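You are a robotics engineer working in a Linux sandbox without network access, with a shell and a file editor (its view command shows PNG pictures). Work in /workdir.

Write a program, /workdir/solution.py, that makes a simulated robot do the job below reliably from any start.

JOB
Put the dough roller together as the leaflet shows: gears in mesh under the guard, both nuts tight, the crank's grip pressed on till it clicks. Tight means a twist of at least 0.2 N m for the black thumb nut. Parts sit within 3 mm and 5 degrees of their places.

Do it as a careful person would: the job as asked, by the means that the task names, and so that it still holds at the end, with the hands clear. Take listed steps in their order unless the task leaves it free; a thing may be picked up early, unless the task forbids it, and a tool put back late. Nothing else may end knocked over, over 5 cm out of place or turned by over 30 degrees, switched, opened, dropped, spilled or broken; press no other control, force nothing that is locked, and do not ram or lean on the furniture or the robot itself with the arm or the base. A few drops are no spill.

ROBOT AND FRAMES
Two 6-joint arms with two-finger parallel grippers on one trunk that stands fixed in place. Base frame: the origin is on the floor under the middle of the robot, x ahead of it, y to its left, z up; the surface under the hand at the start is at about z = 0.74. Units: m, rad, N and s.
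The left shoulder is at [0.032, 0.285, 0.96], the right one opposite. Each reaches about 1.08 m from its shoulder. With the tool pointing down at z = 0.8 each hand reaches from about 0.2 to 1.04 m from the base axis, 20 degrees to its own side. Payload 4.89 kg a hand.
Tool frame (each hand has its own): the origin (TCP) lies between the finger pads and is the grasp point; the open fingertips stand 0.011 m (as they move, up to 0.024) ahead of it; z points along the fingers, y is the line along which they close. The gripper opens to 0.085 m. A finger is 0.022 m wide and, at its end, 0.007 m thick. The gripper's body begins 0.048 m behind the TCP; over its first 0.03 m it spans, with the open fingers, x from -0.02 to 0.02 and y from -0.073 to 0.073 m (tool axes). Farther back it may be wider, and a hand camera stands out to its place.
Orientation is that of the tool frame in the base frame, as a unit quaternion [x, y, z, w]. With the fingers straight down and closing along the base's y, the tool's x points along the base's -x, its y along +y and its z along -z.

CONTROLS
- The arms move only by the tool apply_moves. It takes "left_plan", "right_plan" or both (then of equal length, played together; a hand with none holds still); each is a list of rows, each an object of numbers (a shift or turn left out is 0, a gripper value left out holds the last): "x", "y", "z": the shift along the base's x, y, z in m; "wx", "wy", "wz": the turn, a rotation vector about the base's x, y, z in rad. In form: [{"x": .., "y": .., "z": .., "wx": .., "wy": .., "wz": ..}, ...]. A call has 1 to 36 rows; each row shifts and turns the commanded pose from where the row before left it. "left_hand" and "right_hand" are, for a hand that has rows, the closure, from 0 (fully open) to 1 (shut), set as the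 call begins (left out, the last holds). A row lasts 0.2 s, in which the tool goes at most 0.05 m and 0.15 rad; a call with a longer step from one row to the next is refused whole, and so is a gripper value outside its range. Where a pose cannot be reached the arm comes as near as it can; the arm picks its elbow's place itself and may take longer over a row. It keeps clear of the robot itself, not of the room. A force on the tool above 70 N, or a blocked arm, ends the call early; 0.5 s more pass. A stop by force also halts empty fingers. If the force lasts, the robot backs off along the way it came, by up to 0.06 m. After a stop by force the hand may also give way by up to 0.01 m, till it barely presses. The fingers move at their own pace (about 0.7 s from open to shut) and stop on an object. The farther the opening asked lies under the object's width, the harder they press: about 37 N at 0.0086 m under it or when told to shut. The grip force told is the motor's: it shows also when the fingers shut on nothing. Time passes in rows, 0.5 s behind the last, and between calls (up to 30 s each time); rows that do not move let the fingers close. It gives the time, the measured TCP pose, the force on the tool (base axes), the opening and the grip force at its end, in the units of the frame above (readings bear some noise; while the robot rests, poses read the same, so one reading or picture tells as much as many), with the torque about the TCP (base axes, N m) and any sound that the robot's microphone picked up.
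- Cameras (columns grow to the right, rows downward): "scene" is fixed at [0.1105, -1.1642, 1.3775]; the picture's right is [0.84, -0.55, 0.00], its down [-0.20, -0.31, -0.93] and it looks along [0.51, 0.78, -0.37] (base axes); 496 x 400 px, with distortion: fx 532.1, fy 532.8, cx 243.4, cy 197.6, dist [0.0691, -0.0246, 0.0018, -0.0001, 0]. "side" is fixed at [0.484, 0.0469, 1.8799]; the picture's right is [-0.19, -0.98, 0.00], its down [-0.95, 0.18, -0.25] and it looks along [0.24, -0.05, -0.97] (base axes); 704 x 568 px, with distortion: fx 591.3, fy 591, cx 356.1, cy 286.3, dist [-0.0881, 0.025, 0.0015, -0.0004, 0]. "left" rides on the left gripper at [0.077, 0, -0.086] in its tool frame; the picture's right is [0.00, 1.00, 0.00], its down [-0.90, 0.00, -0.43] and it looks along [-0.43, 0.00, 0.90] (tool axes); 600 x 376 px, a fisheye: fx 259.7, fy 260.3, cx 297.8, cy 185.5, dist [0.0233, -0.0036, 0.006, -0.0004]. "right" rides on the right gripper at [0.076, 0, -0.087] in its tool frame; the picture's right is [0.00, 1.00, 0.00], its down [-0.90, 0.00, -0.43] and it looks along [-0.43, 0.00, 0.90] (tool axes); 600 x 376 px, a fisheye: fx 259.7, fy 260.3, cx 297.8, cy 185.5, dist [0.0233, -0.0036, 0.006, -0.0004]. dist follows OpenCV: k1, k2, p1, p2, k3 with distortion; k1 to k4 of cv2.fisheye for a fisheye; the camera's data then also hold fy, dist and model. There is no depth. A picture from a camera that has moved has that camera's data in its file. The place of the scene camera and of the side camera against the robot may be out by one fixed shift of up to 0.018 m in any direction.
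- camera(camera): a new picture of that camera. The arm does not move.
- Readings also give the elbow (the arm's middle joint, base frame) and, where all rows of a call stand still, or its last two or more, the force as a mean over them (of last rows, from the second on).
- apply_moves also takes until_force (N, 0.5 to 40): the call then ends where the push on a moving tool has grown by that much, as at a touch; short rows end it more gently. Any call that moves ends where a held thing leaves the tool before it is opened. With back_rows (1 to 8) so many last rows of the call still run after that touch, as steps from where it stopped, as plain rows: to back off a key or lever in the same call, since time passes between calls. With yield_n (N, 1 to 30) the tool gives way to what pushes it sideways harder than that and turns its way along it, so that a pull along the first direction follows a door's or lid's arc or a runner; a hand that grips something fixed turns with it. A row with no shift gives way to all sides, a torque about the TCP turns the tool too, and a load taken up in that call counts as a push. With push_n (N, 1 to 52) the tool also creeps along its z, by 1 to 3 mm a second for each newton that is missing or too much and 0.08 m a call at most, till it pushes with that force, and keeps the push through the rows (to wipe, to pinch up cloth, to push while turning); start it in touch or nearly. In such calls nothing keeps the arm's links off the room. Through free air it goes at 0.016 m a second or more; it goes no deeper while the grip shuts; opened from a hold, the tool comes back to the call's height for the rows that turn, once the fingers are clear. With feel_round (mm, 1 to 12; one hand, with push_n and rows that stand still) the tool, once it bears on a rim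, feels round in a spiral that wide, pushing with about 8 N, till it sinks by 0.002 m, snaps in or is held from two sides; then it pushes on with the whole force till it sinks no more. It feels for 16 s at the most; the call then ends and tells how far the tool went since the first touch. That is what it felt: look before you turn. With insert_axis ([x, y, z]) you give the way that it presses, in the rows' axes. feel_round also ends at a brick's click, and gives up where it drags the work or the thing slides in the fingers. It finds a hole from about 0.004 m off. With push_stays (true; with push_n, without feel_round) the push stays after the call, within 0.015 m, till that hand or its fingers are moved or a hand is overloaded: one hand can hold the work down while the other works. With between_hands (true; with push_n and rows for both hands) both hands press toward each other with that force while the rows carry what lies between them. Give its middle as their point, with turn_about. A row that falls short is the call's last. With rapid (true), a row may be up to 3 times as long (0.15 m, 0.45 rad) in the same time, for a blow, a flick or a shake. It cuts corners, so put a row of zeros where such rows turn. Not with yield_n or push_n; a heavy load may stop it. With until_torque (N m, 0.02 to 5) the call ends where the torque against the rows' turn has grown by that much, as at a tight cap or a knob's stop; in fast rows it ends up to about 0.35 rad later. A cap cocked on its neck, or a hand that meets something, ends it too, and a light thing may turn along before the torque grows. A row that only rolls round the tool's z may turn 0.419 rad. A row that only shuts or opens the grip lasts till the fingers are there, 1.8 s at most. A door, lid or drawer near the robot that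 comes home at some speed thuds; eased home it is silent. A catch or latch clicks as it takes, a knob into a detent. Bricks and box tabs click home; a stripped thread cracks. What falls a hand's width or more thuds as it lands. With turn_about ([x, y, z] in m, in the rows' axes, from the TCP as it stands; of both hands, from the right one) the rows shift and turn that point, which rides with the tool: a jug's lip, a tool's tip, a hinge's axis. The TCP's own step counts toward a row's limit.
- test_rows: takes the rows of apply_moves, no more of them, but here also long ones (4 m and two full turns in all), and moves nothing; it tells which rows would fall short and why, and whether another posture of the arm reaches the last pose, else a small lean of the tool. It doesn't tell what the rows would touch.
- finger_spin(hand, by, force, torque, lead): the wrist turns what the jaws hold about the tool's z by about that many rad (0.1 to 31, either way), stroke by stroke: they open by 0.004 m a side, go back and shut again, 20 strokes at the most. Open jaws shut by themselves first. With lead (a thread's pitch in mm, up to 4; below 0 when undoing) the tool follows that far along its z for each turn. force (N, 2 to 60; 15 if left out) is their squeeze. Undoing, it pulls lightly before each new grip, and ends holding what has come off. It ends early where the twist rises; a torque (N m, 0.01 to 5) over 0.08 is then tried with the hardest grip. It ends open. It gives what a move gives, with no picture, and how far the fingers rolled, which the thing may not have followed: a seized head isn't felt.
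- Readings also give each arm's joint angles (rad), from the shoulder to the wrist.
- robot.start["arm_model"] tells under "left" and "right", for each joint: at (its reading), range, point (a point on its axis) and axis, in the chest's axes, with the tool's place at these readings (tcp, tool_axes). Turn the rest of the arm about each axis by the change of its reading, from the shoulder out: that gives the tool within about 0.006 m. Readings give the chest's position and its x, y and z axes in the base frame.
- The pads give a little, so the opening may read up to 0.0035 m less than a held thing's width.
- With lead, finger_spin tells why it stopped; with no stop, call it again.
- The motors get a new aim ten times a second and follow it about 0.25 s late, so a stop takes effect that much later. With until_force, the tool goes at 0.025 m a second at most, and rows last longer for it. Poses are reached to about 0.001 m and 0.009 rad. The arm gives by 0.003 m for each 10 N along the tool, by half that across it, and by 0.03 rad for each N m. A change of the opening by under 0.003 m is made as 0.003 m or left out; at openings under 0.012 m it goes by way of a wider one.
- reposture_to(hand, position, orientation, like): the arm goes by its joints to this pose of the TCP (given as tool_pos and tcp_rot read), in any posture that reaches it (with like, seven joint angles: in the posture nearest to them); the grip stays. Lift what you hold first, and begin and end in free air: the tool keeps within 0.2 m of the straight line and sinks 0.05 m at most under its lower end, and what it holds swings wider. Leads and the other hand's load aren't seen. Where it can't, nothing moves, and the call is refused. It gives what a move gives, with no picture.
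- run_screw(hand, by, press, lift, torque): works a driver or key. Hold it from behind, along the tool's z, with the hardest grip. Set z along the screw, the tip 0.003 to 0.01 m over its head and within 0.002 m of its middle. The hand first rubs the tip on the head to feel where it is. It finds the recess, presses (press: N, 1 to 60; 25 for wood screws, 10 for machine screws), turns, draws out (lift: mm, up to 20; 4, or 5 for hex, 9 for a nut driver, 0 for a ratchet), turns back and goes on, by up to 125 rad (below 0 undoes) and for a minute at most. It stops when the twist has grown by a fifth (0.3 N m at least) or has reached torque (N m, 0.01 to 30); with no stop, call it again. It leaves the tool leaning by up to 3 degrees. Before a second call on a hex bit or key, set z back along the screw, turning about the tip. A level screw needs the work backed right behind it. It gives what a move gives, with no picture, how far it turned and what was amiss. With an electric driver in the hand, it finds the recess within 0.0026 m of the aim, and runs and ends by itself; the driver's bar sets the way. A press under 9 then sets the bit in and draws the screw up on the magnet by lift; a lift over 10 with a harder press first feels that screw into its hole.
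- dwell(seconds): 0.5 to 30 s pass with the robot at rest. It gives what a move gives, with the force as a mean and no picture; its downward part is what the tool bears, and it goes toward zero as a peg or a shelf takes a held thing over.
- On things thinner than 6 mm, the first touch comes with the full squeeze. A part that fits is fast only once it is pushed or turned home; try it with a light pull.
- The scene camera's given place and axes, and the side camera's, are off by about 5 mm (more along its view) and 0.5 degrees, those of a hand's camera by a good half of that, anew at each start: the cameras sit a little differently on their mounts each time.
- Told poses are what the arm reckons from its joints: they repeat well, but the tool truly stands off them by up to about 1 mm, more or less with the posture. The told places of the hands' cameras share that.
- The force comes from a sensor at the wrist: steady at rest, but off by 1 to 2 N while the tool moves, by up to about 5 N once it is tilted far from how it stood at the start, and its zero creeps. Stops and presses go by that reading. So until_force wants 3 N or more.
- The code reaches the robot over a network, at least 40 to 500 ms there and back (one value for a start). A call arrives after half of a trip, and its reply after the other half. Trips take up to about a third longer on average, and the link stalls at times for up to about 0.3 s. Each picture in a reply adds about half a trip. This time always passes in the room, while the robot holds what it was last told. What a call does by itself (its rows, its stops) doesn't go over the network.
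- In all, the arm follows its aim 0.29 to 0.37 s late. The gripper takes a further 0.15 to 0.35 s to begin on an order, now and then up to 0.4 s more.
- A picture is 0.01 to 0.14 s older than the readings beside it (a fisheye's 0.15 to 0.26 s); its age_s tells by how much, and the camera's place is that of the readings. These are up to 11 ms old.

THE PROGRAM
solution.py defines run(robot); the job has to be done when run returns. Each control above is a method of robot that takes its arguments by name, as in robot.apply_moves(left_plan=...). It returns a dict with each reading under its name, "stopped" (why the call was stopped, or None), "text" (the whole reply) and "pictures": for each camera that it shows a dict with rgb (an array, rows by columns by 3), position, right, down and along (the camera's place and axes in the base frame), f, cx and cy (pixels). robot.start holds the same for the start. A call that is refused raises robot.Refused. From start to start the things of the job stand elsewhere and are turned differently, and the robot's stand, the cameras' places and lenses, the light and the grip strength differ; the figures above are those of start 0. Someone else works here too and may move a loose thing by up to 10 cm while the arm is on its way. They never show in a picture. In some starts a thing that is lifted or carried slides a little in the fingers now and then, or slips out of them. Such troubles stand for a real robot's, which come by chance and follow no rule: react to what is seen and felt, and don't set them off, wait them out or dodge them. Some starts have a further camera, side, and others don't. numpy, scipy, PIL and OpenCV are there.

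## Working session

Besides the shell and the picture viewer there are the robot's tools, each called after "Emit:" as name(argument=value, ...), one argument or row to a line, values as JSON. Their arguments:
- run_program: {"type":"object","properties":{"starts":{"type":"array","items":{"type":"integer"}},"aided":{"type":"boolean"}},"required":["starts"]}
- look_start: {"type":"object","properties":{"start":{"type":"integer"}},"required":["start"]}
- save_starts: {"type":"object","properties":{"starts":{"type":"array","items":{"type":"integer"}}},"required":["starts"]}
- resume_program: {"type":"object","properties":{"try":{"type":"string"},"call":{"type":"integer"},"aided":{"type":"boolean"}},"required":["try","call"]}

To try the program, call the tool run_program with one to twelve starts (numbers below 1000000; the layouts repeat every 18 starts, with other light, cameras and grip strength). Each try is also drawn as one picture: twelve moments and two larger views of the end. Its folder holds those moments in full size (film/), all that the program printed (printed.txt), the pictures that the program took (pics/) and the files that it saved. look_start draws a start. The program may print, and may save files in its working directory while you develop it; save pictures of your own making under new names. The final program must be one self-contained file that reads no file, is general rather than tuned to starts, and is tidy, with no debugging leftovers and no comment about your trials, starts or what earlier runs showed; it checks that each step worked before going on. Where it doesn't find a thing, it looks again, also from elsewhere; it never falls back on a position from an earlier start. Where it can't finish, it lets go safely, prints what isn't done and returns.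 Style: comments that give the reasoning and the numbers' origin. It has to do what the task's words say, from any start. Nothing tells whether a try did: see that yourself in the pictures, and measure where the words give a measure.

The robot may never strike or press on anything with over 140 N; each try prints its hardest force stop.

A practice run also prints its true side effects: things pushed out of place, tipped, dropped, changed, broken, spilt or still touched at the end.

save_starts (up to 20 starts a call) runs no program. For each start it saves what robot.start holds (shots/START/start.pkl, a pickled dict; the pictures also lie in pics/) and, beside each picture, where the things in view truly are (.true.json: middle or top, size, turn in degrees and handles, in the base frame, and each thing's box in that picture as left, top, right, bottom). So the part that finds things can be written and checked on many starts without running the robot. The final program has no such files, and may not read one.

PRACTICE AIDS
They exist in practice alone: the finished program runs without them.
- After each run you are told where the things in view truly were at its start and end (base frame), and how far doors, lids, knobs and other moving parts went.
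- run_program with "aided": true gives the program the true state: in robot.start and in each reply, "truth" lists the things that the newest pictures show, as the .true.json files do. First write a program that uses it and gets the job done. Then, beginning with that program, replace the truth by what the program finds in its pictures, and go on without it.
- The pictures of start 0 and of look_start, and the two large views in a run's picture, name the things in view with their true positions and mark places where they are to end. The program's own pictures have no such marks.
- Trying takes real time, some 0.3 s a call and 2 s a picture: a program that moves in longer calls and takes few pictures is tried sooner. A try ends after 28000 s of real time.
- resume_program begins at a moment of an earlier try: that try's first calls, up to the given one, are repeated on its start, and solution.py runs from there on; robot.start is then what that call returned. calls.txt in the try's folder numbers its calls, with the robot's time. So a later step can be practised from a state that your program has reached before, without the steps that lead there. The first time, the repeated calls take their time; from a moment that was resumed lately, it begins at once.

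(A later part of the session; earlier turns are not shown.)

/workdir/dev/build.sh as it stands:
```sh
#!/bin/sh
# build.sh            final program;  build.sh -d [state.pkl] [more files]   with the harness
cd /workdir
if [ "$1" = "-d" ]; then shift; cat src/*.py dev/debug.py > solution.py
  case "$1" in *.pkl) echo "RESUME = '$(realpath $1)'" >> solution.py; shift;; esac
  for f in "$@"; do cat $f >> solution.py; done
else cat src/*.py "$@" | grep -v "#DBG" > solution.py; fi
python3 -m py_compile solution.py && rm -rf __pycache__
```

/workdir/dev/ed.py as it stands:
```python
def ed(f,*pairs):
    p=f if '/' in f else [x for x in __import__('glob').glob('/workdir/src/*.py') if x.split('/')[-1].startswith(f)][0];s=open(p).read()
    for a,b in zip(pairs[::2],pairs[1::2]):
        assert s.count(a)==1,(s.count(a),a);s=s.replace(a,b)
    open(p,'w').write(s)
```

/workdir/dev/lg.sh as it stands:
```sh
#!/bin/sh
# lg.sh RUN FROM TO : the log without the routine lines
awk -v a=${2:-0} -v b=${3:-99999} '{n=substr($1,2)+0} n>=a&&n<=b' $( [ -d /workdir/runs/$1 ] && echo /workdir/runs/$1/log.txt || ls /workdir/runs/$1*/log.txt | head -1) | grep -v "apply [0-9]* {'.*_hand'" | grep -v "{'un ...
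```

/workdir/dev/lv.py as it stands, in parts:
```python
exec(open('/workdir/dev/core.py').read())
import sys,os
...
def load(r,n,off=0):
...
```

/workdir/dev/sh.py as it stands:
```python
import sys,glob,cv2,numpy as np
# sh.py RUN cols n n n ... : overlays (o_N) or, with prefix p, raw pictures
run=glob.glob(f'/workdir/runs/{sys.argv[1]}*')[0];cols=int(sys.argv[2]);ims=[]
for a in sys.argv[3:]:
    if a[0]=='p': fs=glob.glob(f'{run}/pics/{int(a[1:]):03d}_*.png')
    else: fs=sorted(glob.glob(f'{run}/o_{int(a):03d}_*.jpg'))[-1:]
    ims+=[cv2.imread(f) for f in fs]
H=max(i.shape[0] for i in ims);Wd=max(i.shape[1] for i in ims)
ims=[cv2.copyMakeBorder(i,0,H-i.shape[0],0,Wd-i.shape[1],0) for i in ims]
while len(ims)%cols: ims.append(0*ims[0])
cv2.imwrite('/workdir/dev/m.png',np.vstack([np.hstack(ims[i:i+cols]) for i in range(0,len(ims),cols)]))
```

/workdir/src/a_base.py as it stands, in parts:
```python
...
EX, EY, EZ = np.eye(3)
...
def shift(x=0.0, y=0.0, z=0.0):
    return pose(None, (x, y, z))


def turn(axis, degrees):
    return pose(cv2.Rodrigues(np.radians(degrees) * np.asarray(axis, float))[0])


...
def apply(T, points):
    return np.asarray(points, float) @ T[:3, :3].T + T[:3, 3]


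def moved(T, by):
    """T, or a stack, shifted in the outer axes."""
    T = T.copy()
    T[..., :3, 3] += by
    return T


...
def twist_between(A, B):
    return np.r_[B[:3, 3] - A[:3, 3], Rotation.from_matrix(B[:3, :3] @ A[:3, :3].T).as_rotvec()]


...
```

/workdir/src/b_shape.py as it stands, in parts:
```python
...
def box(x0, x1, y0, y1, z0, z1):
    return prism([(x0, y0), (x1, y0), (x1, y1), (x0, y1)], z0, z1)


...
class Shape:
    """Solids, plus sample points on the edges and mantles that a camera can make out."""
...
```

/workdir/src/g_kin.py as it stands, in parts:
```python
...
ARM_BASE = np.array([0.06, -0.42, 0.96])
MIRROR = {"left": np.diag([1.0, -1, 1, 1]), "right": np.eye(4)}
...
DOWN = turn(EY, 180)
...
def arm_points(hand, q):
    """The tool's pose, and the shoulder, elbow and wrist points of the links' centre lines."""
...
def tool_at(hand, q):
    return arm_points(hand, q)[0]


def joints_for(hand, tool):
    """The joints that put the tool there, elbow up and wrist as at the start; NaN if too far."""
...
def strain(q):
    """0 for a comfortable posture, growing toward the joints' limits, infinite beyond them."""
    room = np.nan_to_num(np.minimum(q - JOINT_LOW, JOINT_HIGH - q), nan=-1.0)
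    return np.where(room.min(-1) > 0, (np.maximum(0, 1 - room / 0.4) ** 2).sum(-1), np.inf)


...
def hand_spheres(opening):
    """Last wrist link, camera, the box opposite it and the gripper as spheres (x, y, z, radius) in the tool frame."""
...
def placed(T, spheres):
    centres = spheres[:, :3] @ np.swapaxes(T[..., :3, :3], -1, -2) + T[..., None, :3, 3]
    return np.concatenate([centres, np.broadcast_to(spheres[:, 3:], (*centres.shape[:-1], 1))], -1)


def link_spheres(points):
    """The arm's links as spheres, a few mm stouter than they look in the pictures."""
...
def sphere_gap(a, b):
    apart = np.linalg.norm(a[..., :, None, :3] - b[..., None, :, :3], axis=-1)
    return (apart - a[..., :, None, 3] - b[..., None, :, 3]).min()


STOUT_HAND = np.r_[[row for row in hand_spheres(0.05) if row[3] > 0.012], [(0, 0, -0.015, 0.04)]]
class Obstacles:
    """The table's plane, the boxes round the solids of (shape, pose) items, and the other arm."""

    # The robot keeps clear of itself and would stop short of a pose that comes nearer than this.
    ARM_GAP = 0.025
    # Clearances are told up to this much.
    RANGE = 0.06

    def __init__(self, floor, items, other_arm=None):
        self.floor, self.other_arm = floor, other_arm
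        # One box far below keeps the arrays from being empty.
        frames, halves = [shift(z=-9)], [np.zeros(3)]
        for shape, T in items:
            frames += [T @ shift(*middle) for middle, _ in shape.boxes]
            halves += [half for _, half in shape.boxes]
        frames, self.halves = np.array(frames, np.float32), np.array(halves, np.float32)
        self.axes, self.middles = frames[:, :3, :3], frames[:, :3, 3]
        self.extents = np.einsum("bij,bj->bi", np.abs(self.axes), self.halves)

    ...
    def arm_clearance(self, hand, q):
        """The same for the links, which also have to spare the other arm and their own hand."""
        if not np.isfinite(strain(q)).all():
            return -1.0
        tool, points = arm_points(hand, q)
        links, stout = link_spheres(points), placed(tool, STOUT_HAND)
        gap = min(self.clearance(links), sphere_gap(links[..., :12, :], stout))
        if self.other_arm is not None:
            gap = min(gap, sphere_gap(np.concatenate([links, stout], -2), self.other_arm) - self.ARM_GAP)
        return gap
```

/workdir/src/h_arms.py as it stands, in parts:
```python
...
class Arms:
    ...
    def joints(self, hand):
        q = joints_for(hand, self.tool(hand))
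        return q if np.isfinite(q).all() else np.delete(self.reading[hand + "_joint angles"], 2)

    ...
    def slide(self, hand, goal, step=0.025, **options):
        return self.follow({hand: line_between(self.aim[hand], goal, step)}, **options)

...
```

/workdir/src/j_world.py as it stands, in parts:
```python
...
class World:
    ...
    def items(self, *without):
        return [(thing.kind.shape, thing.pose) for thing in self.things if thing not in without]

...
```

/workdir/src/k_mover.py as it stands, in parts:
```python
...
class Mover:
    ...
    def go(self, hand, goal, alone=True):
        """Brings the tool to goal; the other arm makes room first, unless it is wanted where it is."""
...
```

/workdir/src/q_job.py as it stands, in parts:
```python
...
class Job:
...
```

```bash
cd /workdir && python3 - <<'E'
exec(open('dev/lv.py').read())
hand,tool,op,st=pickle.load(open(f'runs/017_start8/v_327.pkl','rb'))
for T in (tool,st['aim'][hand]):
    q=joints_for(hand,T);t,p=arm_points(hand,q);S=placed(T,STOUT_HAND)
    print('tcp',T[:3,3]*1e3,'cam',apply(T,(.082,0,-.098))*1e3,'z',T[:3,2]); L_=link_spheres(p)
    print(' gap',sphere_gap(L_[:12],S), sphere_gap(L_[:7],S), sphere_gap(L_[:7],L_[16:]))
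print(p*1e3)
E
ls runs/017_start8/film; cp runs/017_start8/film/11_*.png dev/m.png
```

```text
tcp [272.1  357.19 915.02] cam [ 238.79  439.61 1006.8 ] z [-0.02 -0.09 -1.  ]
 gap 0.033660785921773115 0.033660785921773115 0.07531425176858521
tcp [273.35 357.71 913.61] cam [ 273.35  450.28 1001.7 ] z [-0.   -0.11 -0.99]
 gap 0.03505185406559473 0.03505185406559473 0.07247104836657221
[[ 126.94  299.32  960.  ]
 [-145.86  148.02 1248.64]
 [-212.79  268.7  1248.64]
 [ 121.04  453.86 1159.57]
 [ 111.34  471.35 1159.57]
 [ 168.57  326.99 1160.68]
 [ 273.35  385.1  1154.06]]
00_0s.png
01_35s.png
02_92s.png
03_127s.png
04_182s.png
05_283s.png
06_362s.png
07_502s.png
08_623s.png
09_780s.png
10_1115s.png
11_1185s.png
```

View /workdir/dev/m.png

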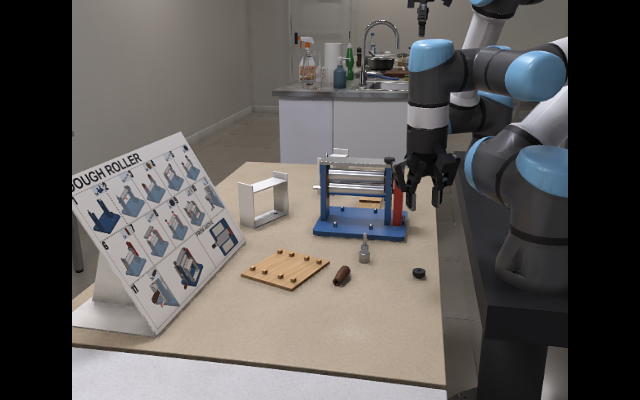

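```bash
cd /workdir && cat > dev/x2.py <<'E'
def _work(self):
    arms=self.arms; R=arms.robot.r; rng=np.random.default_rng(1); out=[]
    self.world.unseen=[]
    arms.slide('left',moved(arms.aim['left'],.1*EZ))
    self.mover.go('left',shift(.5,.3,1.15)@DOWN)
    hand='left'; q0=arms.joints(hand)
    while len(out)<450:
        T=shift(rng.uniform(.15,.45),rng.uniform(-.25,.75),rng.uniform(.77,1.1))@turn(EZ,rng.uniform(0,360))@turn(EY,rng.uniform(0,60)*(rng.random()<.7))@turn(EZ,rng.uniform(0,360))@DOWN
        q=joints_for(hand,T)
        if not np.isfinite(strain(q)): continue
        t,p=arm_points(hand,q);S=placed(T,STOUT_HAND);g=sphere_gap(link_spheres(p)[:12],S)
        if g<-.005 or (g>.09 and rng.random()<.75): continue
        Ts=[arms.aim[hand],*tool_at(hand,np.linspace(q0,q,13)[1:])]
        rows=[dict(zip(("x","y","z","wx","wy","wz"),map(float,twist_between(a,b)))) for a,b in zip(Ts,Ts[1:])]
        r=R.test_rows(left_plan=rows)
        out.append((T,g,{k:v for k,v in r.items() if k!='pictures'}))
    pickle.dump(out,open('tests.pkl','wb'))
Job.work=_work; Job.finish=lambda s:None
E
dev/build.sh -d dev/x2.py
```

```text
(no output)
```

Emit:
run_program(
  starts=[8],
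  aided=true,
)

```text
start 8: the program ran to its end; ended at 240 s after 453 calls; force stops 0; side effects: none; picture: runs/018_start8/film.png
truly, at the start (base frame, m): blue roller frame middle [0.422, 0.084, 0.833], turned 180.0 degrees; long drive roller middle [0.522, 0.389, 0.769], turned 45.0 degrees; short top roller middle [0.585, 0.353, 0.769], turned 48.0 degrees; top plate middle [0.418, -0.136, 0.76], turned -90.0 degrees; red gear guard middle [0.71, -0.102, 0.813], turned 124.0 degrees; bronze bearing block middle [0.285, -0.104, 0.758], turned 97.0 degrees; black keeper block middle [0.753, -0.171, 0.753], turned -98.0 degrees; white dough table middle [0.685, 0.085, 0.798], turned -117.0 degrees; bronze bearing block middle [0.657, -0.36, 0.758], turned 78.0 degrees; black keeper block middle [0.465, -0.413, 0.753], turned 74.0 degrees; white dough table middle [0.547, -0.215, 0.798], turned -102.0 degrees; roller crank middle [0.396, 0.268, 0.76], turned 95.0 degrees; black thumb nut middle [0.334, 0.519, 0.747], turned 64.0 degrees; black thumb nut middle [0.274, 0.354, 0.747], turned 152.0 degrees; walnut crank grip middle [0.427, 0.399, 0.751], turned 77.0 degrees; leaflet middle [0.792, 0.446, 0.873], turned -93.0 degrees
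truly, at the end (base frame, m): blue roller frame middle [0.422, 0.084, 0.833], turned 180.0 degrees; long drive roller middle [0.522, 0.389, 0.769], turned 45.0 degrees; short top roller middle [0.585, 0.353, 0.769], turned 48.0 degrees; top plate middle [0.418, -0.136, 0.76], turned -90.0 degrees; red gear guard middle [0.71, -0.102, 0.813], turned 124.0 degrees; bronze bearing block middle [0.285, -0.104, 0.758], turned 97.0 degrees; black keeper block middle [0.753, -0.171, 0.753], turned -98.0 degrees; white dough table middle [0.685, 0.085, 0.798], turned -117.0 degrees; bronze bearing block middle [0.657, -0.36, 0.758], turned 78.0 degrees; black keeper block middle [0.465, -0.413, 0.753], turned 74.0 degrees; white dough table middle [0.547, -0.215, 0.798], turned -102.0 degrees; roller crank middle [0.396, 0.268, 0.76], turned 95.0 degrees; black thumb nut middle [0.334, 0.519, 0.747], turned 64.0 degrees; black thumb nut middle [0.274, 0.354, 0.747], turned 152.0 degrees; walnut crank grip middle [0.427, 0.399, 0.751], turned 77.0 degrees; beech parts board middle [0.555, 0.373, 0.748], turned -111.0 degrees
The dough roller is put together.
calls 3 setbacks []
```

```bash
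cd /workdir && python3 - <<'E'
exec(open('dev/core.py').read())
import re,collections
out=pickle.load(open('runs/018_start8/tests.pkl','rb'))
print(out[0][2].keys())
c=collections.Counter(re.sub(r'[\d.]+','#',o[2]['text'])[:230] for o in out)
for k,v in c.most_common(7): print(v,k)
E
```

```text
dict_keys(['stopped', 'text', 'every row is in reach', 'truth'])
395 every row is in reach
6 left hand would fall short: row # (row #: the arm would meet the other arm; short by # m and # rad; no clear posture reaches the last pose from here; it does with the tool turned by [-#, #, #] rad about the base axes)
5 left hand would fall short: row # (row #: the arm would meet the robot's body; short by # m and # rad; no clear posture reaches the last pose from here; it does with the tool turned by [-#, #, #] rad about the base axes)
4 left hand would fall short: row #, # (row #: the arm would meet the other arm; short by # m and # rad; no clear posture reaches the last pose from here; it does with the tool turned by [-#, -#, -#] rad about the base axes)
3 left hand would fall short: row #, # (row #: the arm would meet the robot's body; short by # m and # rad; no clear posture reaches the last pose from here; it does with the tool turned by [#, #, #] rad about the base axes)
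3 left hand would fall short: row # (row #: the arm would meet the other arm; short by # m and # rad; no clear posture reaches the last pose from here; it does with the tool turned by [-#, -#, #] rad about the base axes)
3 left hand would fall short: row #, # (row #: the arm would meet the other arm; short by # m and # rad; no clear posture reaches the last pose from here; it does with the tool turned by [-#, #, #] rad about the base axes)
```

```bash
cd /workdir && python3 - <<'E'
exec(open('dev/core.py').read())
import re,collections
out=pickle.load(open('runs/018_start8/tests.pkl','rb'))
rows=[]
for T,g,r in out:
    why=re.findall(r'row \d+: ([^;]*); short by ([\d.]+) m and ([\d.]+)',r['text'])
    S=placed(T,STOUT_HAND);q=joints_for('left',T);Ls=link_spheres(arm_points('left',q)[1]);A=np.r_[S,Ls[16:]]
    base=(np.linalg.norm(A[:,:3]-np.c_[np.full(len(A),.06),np.full(len(A),.42),np.clip(A[:,2],.8,.99)],axis=1)-A[:,3]).min()
    bench=(np.linalg.norm(np.maximum(A[:,[0,2]]-(.16,.80),0),axis=1)-A[:,3]).min()
    rows.append((g,base,bench,why,T))
bad=[r for r in rows if r[3] and 'other arm' not in r[3][0][0]]
for g,b,be,w,T in sorted(bad,key=lambda r:r[0]): print(f'{g*1e3:.0f} base{b*1e3:.0f} bench{be*1e3:.0f}',T[:3,3],T[:3,2],w[0][0][14:],*w[0][1:])
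ok=np.array([r[:3] for r in rows if not r[3]])*1e3
for k in range(3): print(np.sort(ok[:,k])[:25].round())
E
```

```text
-1 base121 bench191 [0.21 0.39 1.01] [ 0. -0. -1.] meet the robot's body 0.018 0.052
-1 base81 bench93 [0.24 0.46 0.89] [ 0. -0. -1.] meet the robot's body 0.02 0.0
1 base103 bench129 [0.22 0.35 0.94] [-0. -0. -1.] meet the robot's body 0.008 0.052
5 base133 bench154 [0.2  0.52 0.98] [ 0.03 -0.83 -0.56] meet the robot's body 0.007 0.087
6 base157 bench133 [0.29 0.45 0.92] [ 0.24 -0.63 -0.74] meet the robot's body 0.006 0.035
9 base113 bench109 [0.25 0.4  0.9 ] [-0.08 -0.05 -1.  ] meet the robot's body 0.032 0.052
10 base164 bench196 [0.21 0.26 1.02] [-0.   -0.35 -0.94] meet the robot's body 0.025 0.14
12 base63 bench182 [0.15 0.4  1.01] [-0.15  0.25 -0.96] meet the robot's body 0.004 0.035
13 base137 bench146 [0.2  0.53 0.97] [-0. -0. -1.] meet the robot's body 0.028 0.297
15 base120 bench105 [0.27 0.29 0.88] [-0.08 -0.63 -0.77] meet the robot's body 0.007 0.087
25 base132 bench153 [0.24 0.47 0.96] [ 0. -0. -1.] meet the robot's body 0.006 0.017
25 base148 bench115 [0.23 0.31 0.92] [-0.41 -0.28 -0.87] meet the robot's body 0.012 0.035
26 base142 bench175 [0.22 0.51 0.99] [-0. -0. -1.] meet the robot's body 0.015 0.192
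27 base131 bench141 [0.2  0.55 0.96] [ 0.  0. -1.] meet the robot's body 0.012 0.0
41 base129 bench263 [0.19 0.42 1.09] [-0.05  0.02 -1.  ] meet the robot's body 0.017 0.192
42 base140 bench254 [0.19 0.35 1.08] [ 0. -0. -1.] meet the robot's body 0.025 0.052
46 base109 bench178 [0.32 0.37 0.94] [ 0.34 -0.11 -0.93] meet the robot's body 0.005 0.052
47 base138 bench208 [0.23 0.48 1.02] [-0.    0.05 -1.  ] meet the robot's body 0.02 0.035
50 base161 bench167 [0.26 0.42 0.96] [-0. -0. -1.] meet the robot's body 0.014 0.14
56 base150 bench268 [0.2  0.47 1.09] [ 0.  0. -1.] meet the robot's body 0.004 0.017
56 base86 bench121 [0.15 0.35 0.95] [ 0.03  0.78 -0.62] meet the robot's body 0.012 0.07
58 base160 bench218 [0.23 0.51 1.03] [-0.  0. -1.] meet the robot's body 0.012 0.07
59 base192 bench247 [0.3  0.37 1.04] [ 0.27 -0.2  -0.94] meet the robot's body 0.007 0.035
70 base161 bench275 [0.22 0.46 1.09] [-0.  0. -1.] meet the robot's body 0.006 0.07
166 base253 bench-22 [ 0.19 -0.02  0.79] [ 0.6  -0.06 -0.79] meet the robot's body 0.016 0.052
191 base396 bench-39 [ 0.17 -0.13  0.79] [ 0.81  0.03 -0.59] meet the robot's body 0.015 0.035
209 base251 bench-18 [0.18 0.03 0.8 ] [ 0.02  0.06 -1.  ] meet the robot's body 0.025 0.052
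210 base280 bench-17 [ 0.15 -0.02  0.81] [-0. -0. -1.] meet the robot's body 0.008 0.035
216 base308 bench-15 [0.15 0.09 0.82] [ 0.36  0.65 -0.67] meet the robot's body 0.008 0.017
[11. 13. 18. 25. 28. 29. 32. 32. 33. 33. 33. 38. 39. 40. 41. 48. 48. 49. 52. 52. 53. 53. 56. 57. 57.]
[ 76.  82.  87.  89.  92.  95.  97. 102. 103. 106. 106. 107. 107. 109. 110. 113. 115. 115. 116. 119. 121. 121. 121. 123. 124.]
[-6. -0.  5. 12. 16. 20. 22. 24. 26. 27. 28. 30. 32. 36. 38. 40. 40. 41. 42. 45. 45. 50. 51. 52. 57.]
```

```bash
cd /workdir && python3 - <<'E'
exec(open('dev/core.py').read())
import re,collections
out=pickle.load(open('runs/018_start8/tests.pkl','rb'))
hand,tool,op,st=pickle.load(open(f'runs/017_start8/v_327.pkl','rb'))
out+=[(st['aim'][hand],0,{'text':"row 12 (row 12: the arm would meet the robot's body; short by 0.0 m and 0.4"}),(tool,0,{'text':''})]
F=[];Y=[]
for T,g,r in out:
    why=re.findall(r'row (\d+): ([^;]*); short by ([\d.]+) m and ([\d.]+)',r['text'])
    if why and ('other arm' in why[0][1] or T[0,3]<.2 and T[2,3]<.83): continue
    S=placed(T,STOUT_HAND);q=joints_for('left',T);p=arm_points('left',q)[1];Ls=link_spheres(p)
    B=apply(MIRROR['left'],ARM_BASE)
    sh=np.c_[np.linspace(B,p[0]+.3*(p[0]-B),5),np.full(5,.065)]
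    F.append([sphere_gap(Ls[:7],S),sphere_gap(Ls[7:12],S),sphere_gap(sh,S),sphere_gap(Ls[:7],Ls[16:]),sphere_gap(sh,Ls[16:]),q[2]/10,sphere_gap(Ls[:7],placed(T,hand_spheres(.085)))]);Y.append(bool(why))
F=np.array(F)*1e3;Y=np.array(Y)
print('upper-hand fore-hand shoulder-hand upper-wrist shoulder-wrist fold')
print(F[Y][np.argsort(F[Y][:,0])].round());print(F[-2:].round())
G=F[~Y];print(G[np.argsort(G[:,0])[:22]].round()); print(np.sort(G[:,5])[-25:].round(), np.sort(G[:,3])[:20].round())
E
```

```text
upper-hand fore-hand shoulder-hand upper-wrist shoulder-wrist fold
[[ -1. 215.  -1. 142. 180. 241. -15.]
 [ -1. 233.  -2.  41.  62. 272.  -5.]
 [  1. 232.   1.  90. 116. 258.  10.]
 [  5. 194.   5. 178. 221. 229.  12.]
 [  6. 232.  -3. 100. 128. 255. -10.]
 [  9. 233.   9.  66.  89. 265.  -1.]
 [ 10. 223.  -8. 150. 185. 239.  -5.]
 [ 12. 196.  -8. 135. 170. 244.  -3.]
 [ 13. 232.  13. 107. 138. 253.  12.]
 [ 15. 234.   8.  55.  77. 268.  15.]
 [ 25. 233.  24. 101. 130. 254.   7.]
 [ 25. 232.  24. 119. 154. 248.  15.]
 [ 26. 229.  26. 126. 163. 246.  41.]
 [ 27. 233.  27. 103. 134. 253.  10.]
 [ 35. 233.  35.  72.  96. 262.  24.]
 [ 41. 190.  40. 201. 257. 219.  37.]
 [ 42. 189.  42. 191. 249. 223.  42.]
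 [ 46. 232.  43.  45.  67. 270.  46.]
 [ 47. 190.  46. 145. 188. 239.  43.]
 [ 50. 233.  50. 106. 137. 252.  52.]
 [ 56. 161.  56. 198. 262. 219.  59.]
 [ 56. 193.  21. 118. 152. 249.  46.]
 [ 58. 214.  58. 159. 205. 235.  69.]
 [ 59. 214.  45. 149. 193. 238.  59.]
 [ 70. 202.  70. 199. 266. 219.  65.]]
[[ 35. 233.  35.  72.  96. 262.  24.]
 [ 34. 233.  34.  75.  99. 262.  24.]]
[[ 11. 230.  11.  45.  66. 269.  11.]
 [ 13. 232.   5.  56.  78. 267.  13.]
 [ 18. 233.  13.  87. 112. 259.  18.]
 [ 25. 233.  19.  88. 113. 258.  25.]
 [ 28. 225.  28.  32.  52. 272.  28.]
 [ 29. 232.  29.  55.  77. 267.  23.]
 [ 32. 149.  16. 190. 227. 225.  36.]
 [ 32. 178.  32. 189. 243. 224.  35.]
 [ 33. 232.  33.  82. 106. 259.  33.]
 [ 33. 232.  33. 118. 153. 248.  28.]
 [ 33. 188.  33. 154. 198. 237.  55.]
 [ 34. 233.  34.  75.  99. 262.  24.]
 [ 38. 233.  38.  97. 126. 255.  37.]
 [ 39. 233.  31.  84. 109. 259.  28.]
 [ 40. 231.  39.  49.  70. 268.  35.]
 [ 41. 233.  33.  81. 105. 260.  29.]
 [ 48. 195.  48. 140. 181. 241.  65.]
 [ 48. 228.  46.  33.  53. 272.  45.]
 [ 49. 230.  49.  80. 103. 259.  49.]
 [ 52. 231.  42.  65.  88. 264.  52.]
 [ 52. 137.  66. 226. 286. 208.  71.]
 [ 53. 231.  45.  71.  94. 262.  53.]]
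[264. 265. 265. 265. 266. 266. 266. 266. 267. 267. 267. 268. 269. 269. 269. 270. 270. 270. 271. 272. 272. 272. 272. 273. 274.] [24. 26. 32. 33. 33. 35. 35. 37. 40. 40. 42. 44. 45. 49. 49. 51. 52. 53. 54. 55.]
```

```bash
cd /workdir && python3 - <<'E'
exec(open('dev/core.py').read())
import re
out=pickle.load(open('runs/018_start8/tests.pkl','rb'))
from scipy.optimize import differential_evolution
D=[]
for T,g,r in out:
    why=re.findall(r'row (\d+): ([^;]*); short by ([\d.]+) m and ([\d.]+)',r['text'])
    if why and ('other arm' in why[0][1] or T[0,3]<.2 and T[2,3]<.83): continue
    if why and g>.035: print(round(g*1e3),r['text'][27:60],'cam',apply(T,(.082,0,-.098))*1e3,'q',joints_for('left',T))
    D.append((T,bool(why)))
# one extra sphere/capsule fixed to the base: which explains the failures?
S=np.array([placed(T,STOUT_HAND) for T,_ in D]);Y=np.array([y for _,y in D])
G=np.array([sphere_gap(link_spheres(arm_points('left',joints_for('left',T))[1])[:12],s) for (T,_),s in zip(D,S)])
def feat(p): return (np.linalg.norm(S[...,:3]-p[:3],axis=-1)-S[...,3]).min(1)-p[3]
def cost(p):
    f=np.minimum(feat(p),G-.027); return np.maximum(0,f[Y]).sum()*20+np.maximum(0,-feat(p)[~Y]).sum()
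r=differential_evolution(cost,[(-.1,.3),(.2,.7),(.7,1.4),(.02,.25)],seed=0,tol=1e-3);print(r.x*1e3,r.fun,(feat(r.x)[~Y]<0).sum())
E
```

```text
46  row 11, 12 (row 11: the arm woul cam [ 363.62  405.94 1052.42] q [-0.7  -1.04  2.7   1.87  1.26  2.77]
56  row 12 (row 12: the arm would me cam [161.7  219.8  948.45] q [ 0.75 -0.45  2.49  1.35  2.21  2.67]
50  row 12 (row 12: the arm would me cam [ 345.59  429.63 1061.72] q [-0.72 -0.92  2.52  1.6   1.57  2.53]
70  row 11, 12 (row 11: the arm woul cam [ 288.72  417.64 1192.82] q [-1.21 -1.04  2.19  1.14  1.57  1.42]
58  row 12 (row 12: the arm would me cam [ 232.26  430.02 1131.72] q [-1.28 -0.96  2.35  1.38  1.57  0.35]
47  row 12 (row 12: the arm would me cam [ 160.5   439.38 1118.48] q [-1.13 -1.02  2.39  1.41  1.59 -0.63]
56  row 10, 11, 12 (row 10: the arm  cam [ 133.99  426.2  1188.8 ] q [-1.47 -1.1   2.19  1.09  1.57 -0.84]
42  row 12 (row 12: the arm would me cam [ 127.36  403.59 1175.38] q [-0.66 -1.14  2.23  1.09  1.57 -1.33]
59  row 10, 11, 12 (row 10: the arm  cam [ 217.78  333.75 1127.06] q [-0.9  -1.05  2.38  1.34  1.23 -0.07]
41  row 10, 11, 12 (row 10: the arm  cam [ 269.69  440.62 1181.37] q [-1.36 -1.21  2.19  0.99  1.62  2.02]
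[ 198.94  433.9  1215.5    41.43] 0.6656797679147692 7
```

```bash
cd /workdir && python3 - <<'E'
exec(open('dev/core.py').read())
import re
out=pickle.load(open('runs/018_start8/tests.pkl','rb'))
hand,tool,op,st=pickle.load(open(f'runs/017_start8/v_327.pkl','rb'))
out+=[(st['aim'][hand],0.035,{'text':"row 12 (row 12: the arm would meet the robot's body; short by 0.0 m and 0.4"}),(tool,0.034,{'text':''})]
R=[]
for T,g,r in out:
    why=re.findall(r'row (\d+): ([^;]*); short by ([\d.]+) m and ([\d.]+)',r['text'])
    if why and ('other arm' in why[0][1] or T[0,3]<.2 and T[2,3]<.83): continue
    q=joints_for('left',T);p=arm_points('left',q)[1]
    R.append((bool(why),g*1e3,*q[:2]*100,*p[1]*1e3))
R=np.array(R);M=R[(R[:,4]<-100)]
print(M[np.argsort(M[:,5])][:45].round())
print(R[(R[:,0]>0)&(R[:,4]>=-100)].round())
E
```

```text
[[   1.   -1.  -81. -117. -108.   42. 1128.]
 [   1.   42.  -66. -114. -158.   74. 1139.]
 [   1.   46.  -70. -104. -132.   79. 1176.]
 [   1.   50.  -72.  -92. -103.   93. 1218.]
 [   0.   53.  -52. -121. -218.  103. 1110.]
 [   1.    9.  -69.  -88. -105.  106. 1231.]
 [   1.   12.  -48. -120. -229.  116. 1115.]
 [   1.    1.  -48. -113. -218.  122. 1143.]
 [   1.   10.  -48. -109. -209.  122. 1157.]
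 [   0.   40.  -57.  -76. -112.  146. 1268.]
 [   1.   35.  -51.  -82. -146.  148. 1249.]
 [   0.   34.  -46.  -80. -152.  160. 1255.]
 [   0.   98.  -47.  -77. -140.  163. 1266.]
 [   0.   32.  -31. -117. -270.  169. 1125.]
 [   0.   60.  -37.  -87. -194.  173. 1233.]
 [   0.   57.  -43.  -73. -140.  176. 1276.]
 [   0.   33.  -26. -105. -261.  192. 1171.]
 [   0.   88.  -33.  -77. -175.  193. 1265.]
 [   0.   74.  -33.  -63. -134.  209. 1303.]
 [   0.   48.  -21.  -97. -253.  212. 1201.]
 [   0.   72.  -33.  -59. -117.  213. 1314.]
 [   0.  169.  -29.  -58. -123.  222. 1317.]
 [   0.  125.  -16.  -66. -177.  243. 1295.]
 [   0.  171.  -16.  -56. -142.  248. 1320.]
 [   0.   81.  -17.  -47. -105.  252. 1340.]
 [   0.   65.  -10.  -81. -232.  253. 1254.]
 [   0.   59.  -10.  -63. -177.  258. 1303.]
 [   0.  166.   -9.  -46. -116.  265. 1340.]
 [   0.   79.   -5.  -94. -275.  265. 1212.]
 [   0.   71.   -5.  -92. -271.  265. 1217.]
 [   0.   69.   -1.  -98. -292.  279. 1196.]
 [   0.   25.    1.  -93. -283.  285. 1213.]
 [   0.  103.    6.  -77. -243.  299. 1266.]
 [   0.   84.    7.  -83. -262.  303. 1247.]
 [   0.  158.   15.  -54. -175.  316. 1326.]
 [   0.   57.   18.  -49. -160.  319. 1336.]
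 [   0.   41.   16.  -58. -192.  321. 1315.]
 [   0.  211.   17.  -57. -190.  323. 1318.]
 [   0.  109.   21.  -50. -169.  328. 1333.]
 [   0.  100.   17.  -78. -258.  335. 1263.]
 [   0.   66.   27.  -44. -151.  336. 1345.]
 [   0.   33.   18. -100. -316.  348. 1190.]
 [   0.  230.   53.  -26. -104.  356. 1371.]
 [   0.  136.   36.  -46. -165.  357. 1341.]
 [   0.  127.   55.  -26. -105.  359. 1371.]]
[[   1.   27. -153.  -98.  184.   62. 1197.]
 [   1.   70. -121. -104.   61.   28. 1175.]
 [   1.   15.  -70.  -56.  -24.  168. 1319.]
 [   1.   25.  -36.  -54.  -95.  214. 1325.]
 [   1.   -1. -103. -102.   -8.   38. 1181.]
 [   1.    5. -159.  -28.  201.  306. 1369.]
 [   1.   26. -136. -103.  118.   34. 1177.]
 [   1.   58. -128.  -96.   91.   46. 1203.]
 [   1.   47. -113. -102.   29.   33. 1181.]
 [   1.   56. -147. -110.  159.   29. 1152.]
 [   1.   59.  -90. -105.  -63.   45. 1170.]
 [   1.   41. -136. -121.  111.    2. 1109.]
 [   1.    6. -136.  -54.  149.  179. 1326.]
 [   1.   25. -105. -100.    1.   41. 1189.]
 [   1.   13. -153. -107.  184.   42. 1163.]]
```

```bash
cd /workdir && python3 - <<'E'
exec(open('dev/ed.py').read())
ed('g_','''    """The table's plane, the boxes round the solids of (shape, pose) items, and the other arm."""

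    # The robot keeps clear of itself and would stop short of a pose that comes nearer than this.
    ARM_GAP = 0.025
''','''    """The table's plane, the boxes round the solids of (shape, pose) items, and the robot itself."""

    # The robot keeps clear of itself and would stop short of a pose that comes nearer than this.
    ARM_GAP = 0.02
    # Its bench and its trunk, as large as test_rows makes them out to be.
    BODY = Shape([box(-300, 170, -600, 600, 0, 810), box(-250, 150, -90, 90, 810, 1500)], step=500)
''','''        # One box far below keeps the arrays from being empty.
        frames, halves = [shift(z=-9)], [np.zeros(3)]
        for shape, T in items:
''','''        frames, halves = [], []
        for shape, T in [*items, (self.BODY, np.eye(4))]:
''','sphere_gap(links[..., :12, :], stout))','sphere_gap(links[..., :12, :], stout) - self.ARM_GAP)')
E
dev/lg.sh 017_start19 128 252 | grep -v "frame q\|settle" | head -50;  python3 dev/sh.py 017_start19 3 144 146 148 152 198 220
```

```text
[130] measure bronze block [128, 130] True q0.85 [-0.55 -0.01 -0.04] [-0. -0.01 -0.11]
[130] grab right bronze block lean30 w20.9 play9 [ 0. -5. 20.74]
[133] measure bronze block [133] True q1.16 [-0.06 0.93 -0.03] [ 0. 0.01 -0.08]
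[140] held q0.75 [-0.79 0.12 0.11] [0.11 0.06 0.09]
[144] SLID 31.8 40.8
[144] held q0.86 [-0.52 0.04 -0.72] [0.1 5.94 0.04]
[146] held q0.86 [ 1.41 -0.06 -0.16] [ 0.13 3.91 -0.06]
[148] held q0.99 [ 0.01 -0.05 0.03] [0.08 1.23 0.02]
[150] . apply 36 {'uf': 8.0} t=424.6 F[ 0. -0.7 -1.4] M[ 0.21 -0.04 -0.01] w20.8 stopped in row 8 (right hand): FORCE
[150] enter [0. 0. 0. 0.] 60.5
[152] held q0.97 [-0.18 -0.03 0.13] [ 0.12 0.35 -0.01]
[154] . apply 36 {'uf': 8.0} t=430.8 F[-0.7 -1.3 -1. ] M[ 0.2 -0.11 -0.07] w20.8 stopped in row 8 (right hand): FORCE
[154] enter [0. 0. 0. 0.] 60.3
[156] held q0.99 [-0.1 -0.02 0.14] [0.06 0.15 0.05]
[160] . apply 36 {'uf': 8.0} t=440.1 F[-0.4 -0.8 -1.6] M[ 0.22 -0.08 -0.06] w20.8 stopped in row 8 (right hand): FORCE
[160] enter [0.9 0. 0. 0. ] 60.2
[162] held q0.97 [-0.06 0.01 0.13] [0.06 0.09 0.07]
[165] held q0.99 [-0.02 0.02 0.13] [0.04 0.09 0.08]
[167] . apply 36 {'uf': 8.0} t=450.5 F[-0.5 -1.4 -1.5] M[ 0.21 -0.1 -0.11] w20.8 stopped in row 8 (right hand): FORCE
[167] enter [-0.9 0. 0. 0. ] 60.0
[169] held q1.00 [-0.15 0.01 0.11] [0.05 0.04 0.07]
[172] . apply 36 {'uf': 8.0} t=458.2 F[-0.8 -1.6 -1.1] M[ 0.29 -0.05 -0.04] w20.8 stopped in row 8 (right hand): FORCE
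[172] enter [0. 0.9 0. 0. ] 60.1
[174] held q1.00 [-0.11 0.01 0.12] [ 0.03 -0.05 0.09]
[178] held q0.96 [-0.1 0.03 0.12] [-0.03 0.02 0.09]
[180] . apply 36 {'uf': 8.0} t=470.5 F[-0.2 -1.3 -1.6] M[ 0.18 -0.06 -0.06] w20.8 stopped in row 9 (right hand): FORCE
[180] enter [ 0. -0.9 0. 0. ] 59.4
[182] held q0.99 [-0.08 -0. 0.13] [ 0. -0.02 0.07]
[186] held q1.00 [-0.11 -0.06 0.09] [0.17 0. 0.01]
[188] . apply 36 {'uf': 8.0} t=482.5 F[-0.4 -0.9 -1.2] M[ 0.29 -0.02 -0.04] w20.8 stopped in row 8 (right hand): FORCE
[188] enter [1.8 0. 0. 0. ] 59.7
[190] held q0.99 [-0.16 0.01 0.11] [-0.02 -0.05 0.16]
[194] held q1.01 [0.01 0. 0.08] [-0.02 0.05 0.08]
[196] . apply 36 {'uf': 8.0} t=494.4 F[-0.6 -0.6 -0.9] M[0.2 0.01 0. ] w20.8 stopped in row 8 (right hand): FORCE
[196] enter [-1.8 0. 0. 0. ] 59.5
[198] SLID 38.2 47.9
[198] held q1.15 [-0.91 -0.02 0.03] [-0.04 -3.35 0.13]
[202] held q0.90 [-0.09 -0.01 -0.1 ] [ 0.05 -0.81 0.08]
[206] . apply 36 {'uf': 8.0} t=509.1 F[-0.9 -0.7 -1.2] M[ 0.24 -0.08 -0.08] w20.8 stopped in row 7 (right hand): FORCE
[206] enter [0. 1.8 0. 0. ] 61.1
[208] held q0.93 [ 0.03 -0.02 -0.14] [ 0.11 -0.5 -0. ]
[212] held q0.89 [ 0.08 -0.01 -0.11] [ 0.14 -0.34 0.04]
[214] . apply 36 {'uf': 8.0} t=521.8 F[-0.5 -0.3 -0.4] M[ 0.15 -0.07 -0.13] w20.8 stopped in row 13 (right hand): FORCE
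[214] enter [ 0. -1.8 0. 0. ] 51.9
[217] SETBACK the bronze block does not go in < do fill fit_in enter >
[217] set_down right [ 782.35 -166.49 739.97]
[220] SLID 28.7 39.3
[220] held q1.00 [-0.33 0.17 1.71] [ 0.34 4.56 -0.02]
[222] . apply 22 {'uf': 5.0} t=544.7 F[ 1.2 -1. 1. ] M[ 0.22 0.11 -0.12] w20.8 stopped in row 20 (right hand): FORCE
[229] measure frame [227, 229] True q1.02 [ 0.42 0.57 -0.07] [ 0.1 -0.14 -0.06]
```

View /workdir/dev/m.png

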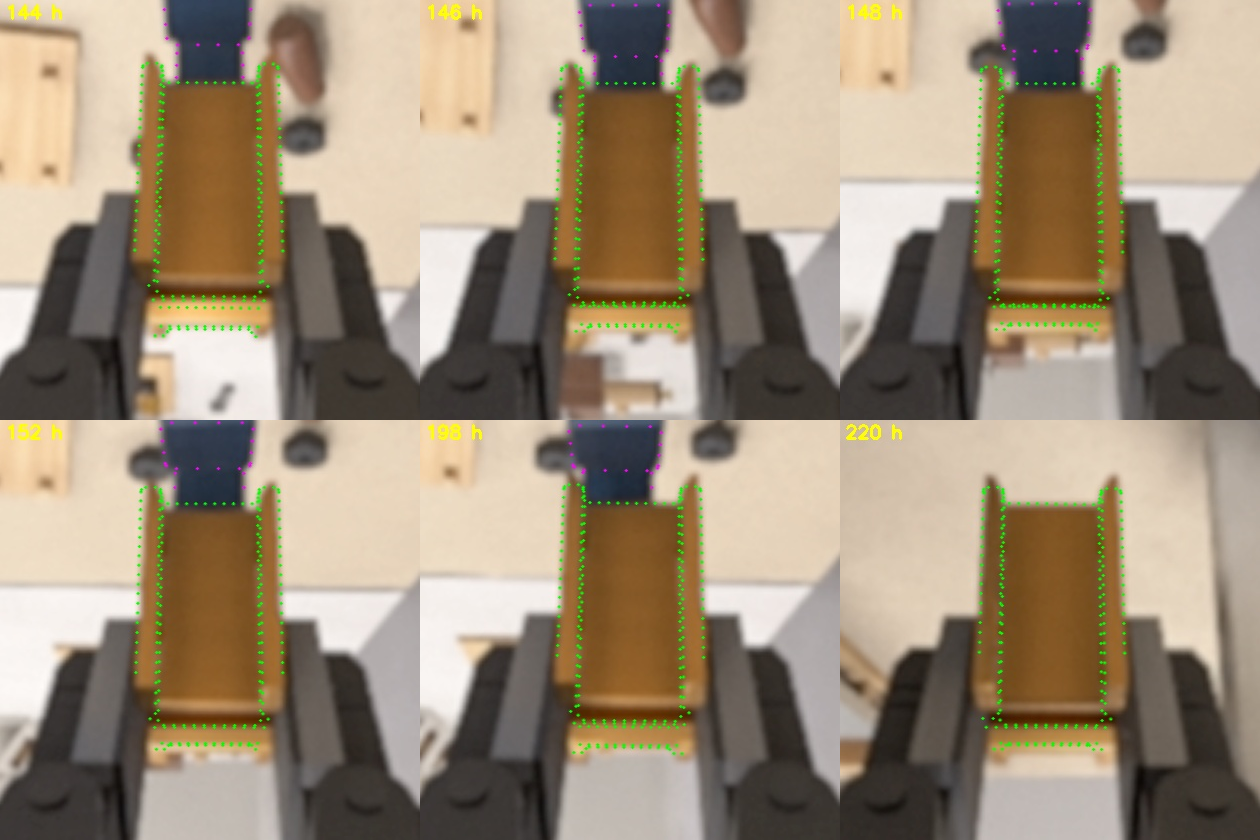

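```bash
cd /workdir && dev/lg.sh 017_start3 100 520 | grep -v "frame q\|settle\|measure" | cut -c1-170 | head -90
```

```text
[102] STEP do drive roller t=305.1 cpu37
[108] grab right drive roller lean8 w33.8 play9 [12. -1.17 -8.92]
[117] held q0.69 [-0.73 -0.06 0.78] [-0.9 1.96 0.36]
[121] held q1.05 [-0.09 -0. 0.06] [-0.72 0.26 0.04]
[126] SLID 31.7 44.0
[126] held q0.93 [-0.36 0.37 -2.67] [-0.06 -1.63 -0.25]
[129] held q1.12 [ 0.14 0.08 -0.11] [ 0.02 -0.05 -0.03]
[133] . apply 15 {'uf': 8.0} t=378.2 F[-2.3 -0.1 -1.3] M[-0.02 -0.09 0.08] w33.5 stopped in row 13 (right hand): FORCE
[133] enter [0. 0. 0. 0.] 1.5
[136] fitted drive roller q1.14 [ 0.6 -0.02 0.72] [ 0.52 -0.47 0.14] seat [ 0.6 -0.02 98.82]
[136] STEP do bronze block at the gears' end t=382.2 cpu43
[142] grab left bronze block lean0 w20.9 play9 [ 0. 0. 19.4]
[154] STEP do bronze block at the gears' end t=432.5 cpu44
[159] grab left bronze block lean0 w20.9 play9 [ 0. 0. 19.4]
[168] held q0.38 [-0.78 0.08 -0.24] [ 0.24 -1.6 0.02]
[173] held q0.48 [ 0.15 0.02 -0.12] [0.12 2.24 0.05]
[176] . apply 36 {'uf': 8.0} t=490.9 F[ 0.5 0.2 -1.4] M[-0.06 0.1 0.01] w20.8 
[177] . apply 12 {'uf': 8.0} t=493.9 F[ 0.4 -0.3 0.1] M[-0.02 0.08 0. ] w20.8 stopped in row 11 (left hand): FORCE
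[177] enter [0. 0. 0. 0.] 0.6
[180] fitted bronze block q0.83 [ 0.23 0.22 -0.16] [-0.15 0.06 0.13] seat [ 82.23 0.22 104.64]
[180] STEP do bronze block at the crank's end t=497.9 cpu46
[185] grab left bronze block lean0 w20.9 play9 [ 0. 0. 19.4]
[195] held q0.38 [-0.34 0.07 -0.21] [-0.01 0.63 -0.25]
[199] held q0.49 [ 0.04 0.01 -0.08] [ 0.04 0.12 -0.03]
[201] . apply 36 {'uf': 8.0} t=556.8 F[ 0.2 0. -1. ] M[0.03 0.1 0.02] w20.8 
[202] . apply 12 {'uf': 8.0} t=559.9 F[ 1. -0.2 0.3] M[0.01 0.11 0.02] w20.8 stopped in row 12 (left hand): FORCE
[202] enter [0. 0. 0. 0.] 0.7
[205] fitted bronze block q0.82 [-0.04 -0.19 0.09] [ 0.15 0.21 -0.21] seat [-82.04 -0.19 104.89]
[205] STEP do top roller t=564.1 cpu49
[212] grab right top roller lean0 w33.8 play9 [12. -2.33 -8.69]
[221] held q0.92 [-0.01 0.21 0.27] [-0.26 0.47 0.32]
[224] held q1.02 [0.04 0.01 0.15] [-0.44 0.18 0.05]
[227] held q1.23 [-0.11 0.31 -0.88] [-0.82 -0.86 -0.09]
[231] held q1.24 [-0.06 0.09 -0.56] [-0.53 -0.49 -0.05]
[235] . apply 23 {'uf': 8.0} t=635.3 F[-0.9 1. -0.2] M[-0.31 -0.02 -0.01] w33.5 stopped in row 23 (right hand): FORCE
[235] enter [0. 0. 0. 0.] 0.6
[238] fitted top roller q1.37 [ 0.68 -0.64 0.57] [ 0.6 -0.25 -0.04] seat [ 0.68 -0.64 134.37]
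[238] STEP do keeper at the gears' end t=639.3 cpu53
[244] grab left keeper lean0 w20.9 play9 [ 0. 0. 18.]
[254] held q0.38 [-0.42 0.11 0.03] [-0.02 0.08 -0.09]
[258] held q0.44 [ 0.1 0.03 -0.05] [-0.11 0.24 -0.03]
[261] held q0.47 [ 0.2 0.01 -0.09] [-0.18 0.49 -0.12]
[263] . apply 24 {'uf': 8.0} t=709.6 F[-0.3 0.1 6. ] M[0.08 0.13 0.02] w20.8 
[263] enter [0. 0. 0. 0.] 0.1
[266] fitted keeper q1.19 [ 0.1 0.13 -0.12] [-0.14 0.21 0.29] seat [ 82.1 0.13 140.68]
[266] STEP do keeper at the crank's end t=714.0 cpu56
[271] grab left keeper lean15 w20.9 play9 [ 0. -0.78 16.1 ]
[280] held q0.48 [-0.34 0.2 -0.09] [-0.27 -0.85 0.27]
[285] held q0.52 [ 0. -0.05 -0.12] [ 0. -0.25 -0.11]
[289] . apply 24 {'uf': 8.0} t=767.8 F[-0.7 0.5 0.4] M[-0.04 -0.03 0.02] w20.8 stopped in row 23 (left hand): FORCE
[289] enter [0. 0. 0. 0.] 0.5
[292] fitted keeper q1.28 [-0.04 -0.06 -0. ] [0.39 0.03 0.1 ] seat [-82.04 -0.06 140.8 ]
[292] STEP do guard t=771.8 cpu58
[297] grab left guard lean0 w54.8 play9 [ 0. 0. 122.]
[308] held q0.29 [0.08 0.29 0.13] [-0.2 0.03 0.27]
[312] . apply 11 {'uf': 7.0} t=822.1 F[ 1. 1. -0.6] M[-0.01 0.05 0. ] w54.9 stopped in row 10 (left hand): FORCE
[313] SETBACK stopped in row 10 (left hand): FORCE
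[313] set_down left [864.88 270.34 740.09]
[316] held q0.09 [ 0.14 -0.12 0.34] [ 0.03 0.36 -0.36]
[318] . apply 22 {'uf': 5.0} t=843.3 F[0.5 0.4 0.5] M[-0.09 0.05 0.01] w54.9 stopped in row 21 (left hand): FORCE
[325] STEP do guard t=859.0 cpu60
[329] grab left guard lean0 w54.8 play9 [ 0. 0. 122.]
[342] FIND AGAIN guard
[454] STEP do guard t=1195.4 cpu77
[458] FIND AGAIN guard
```

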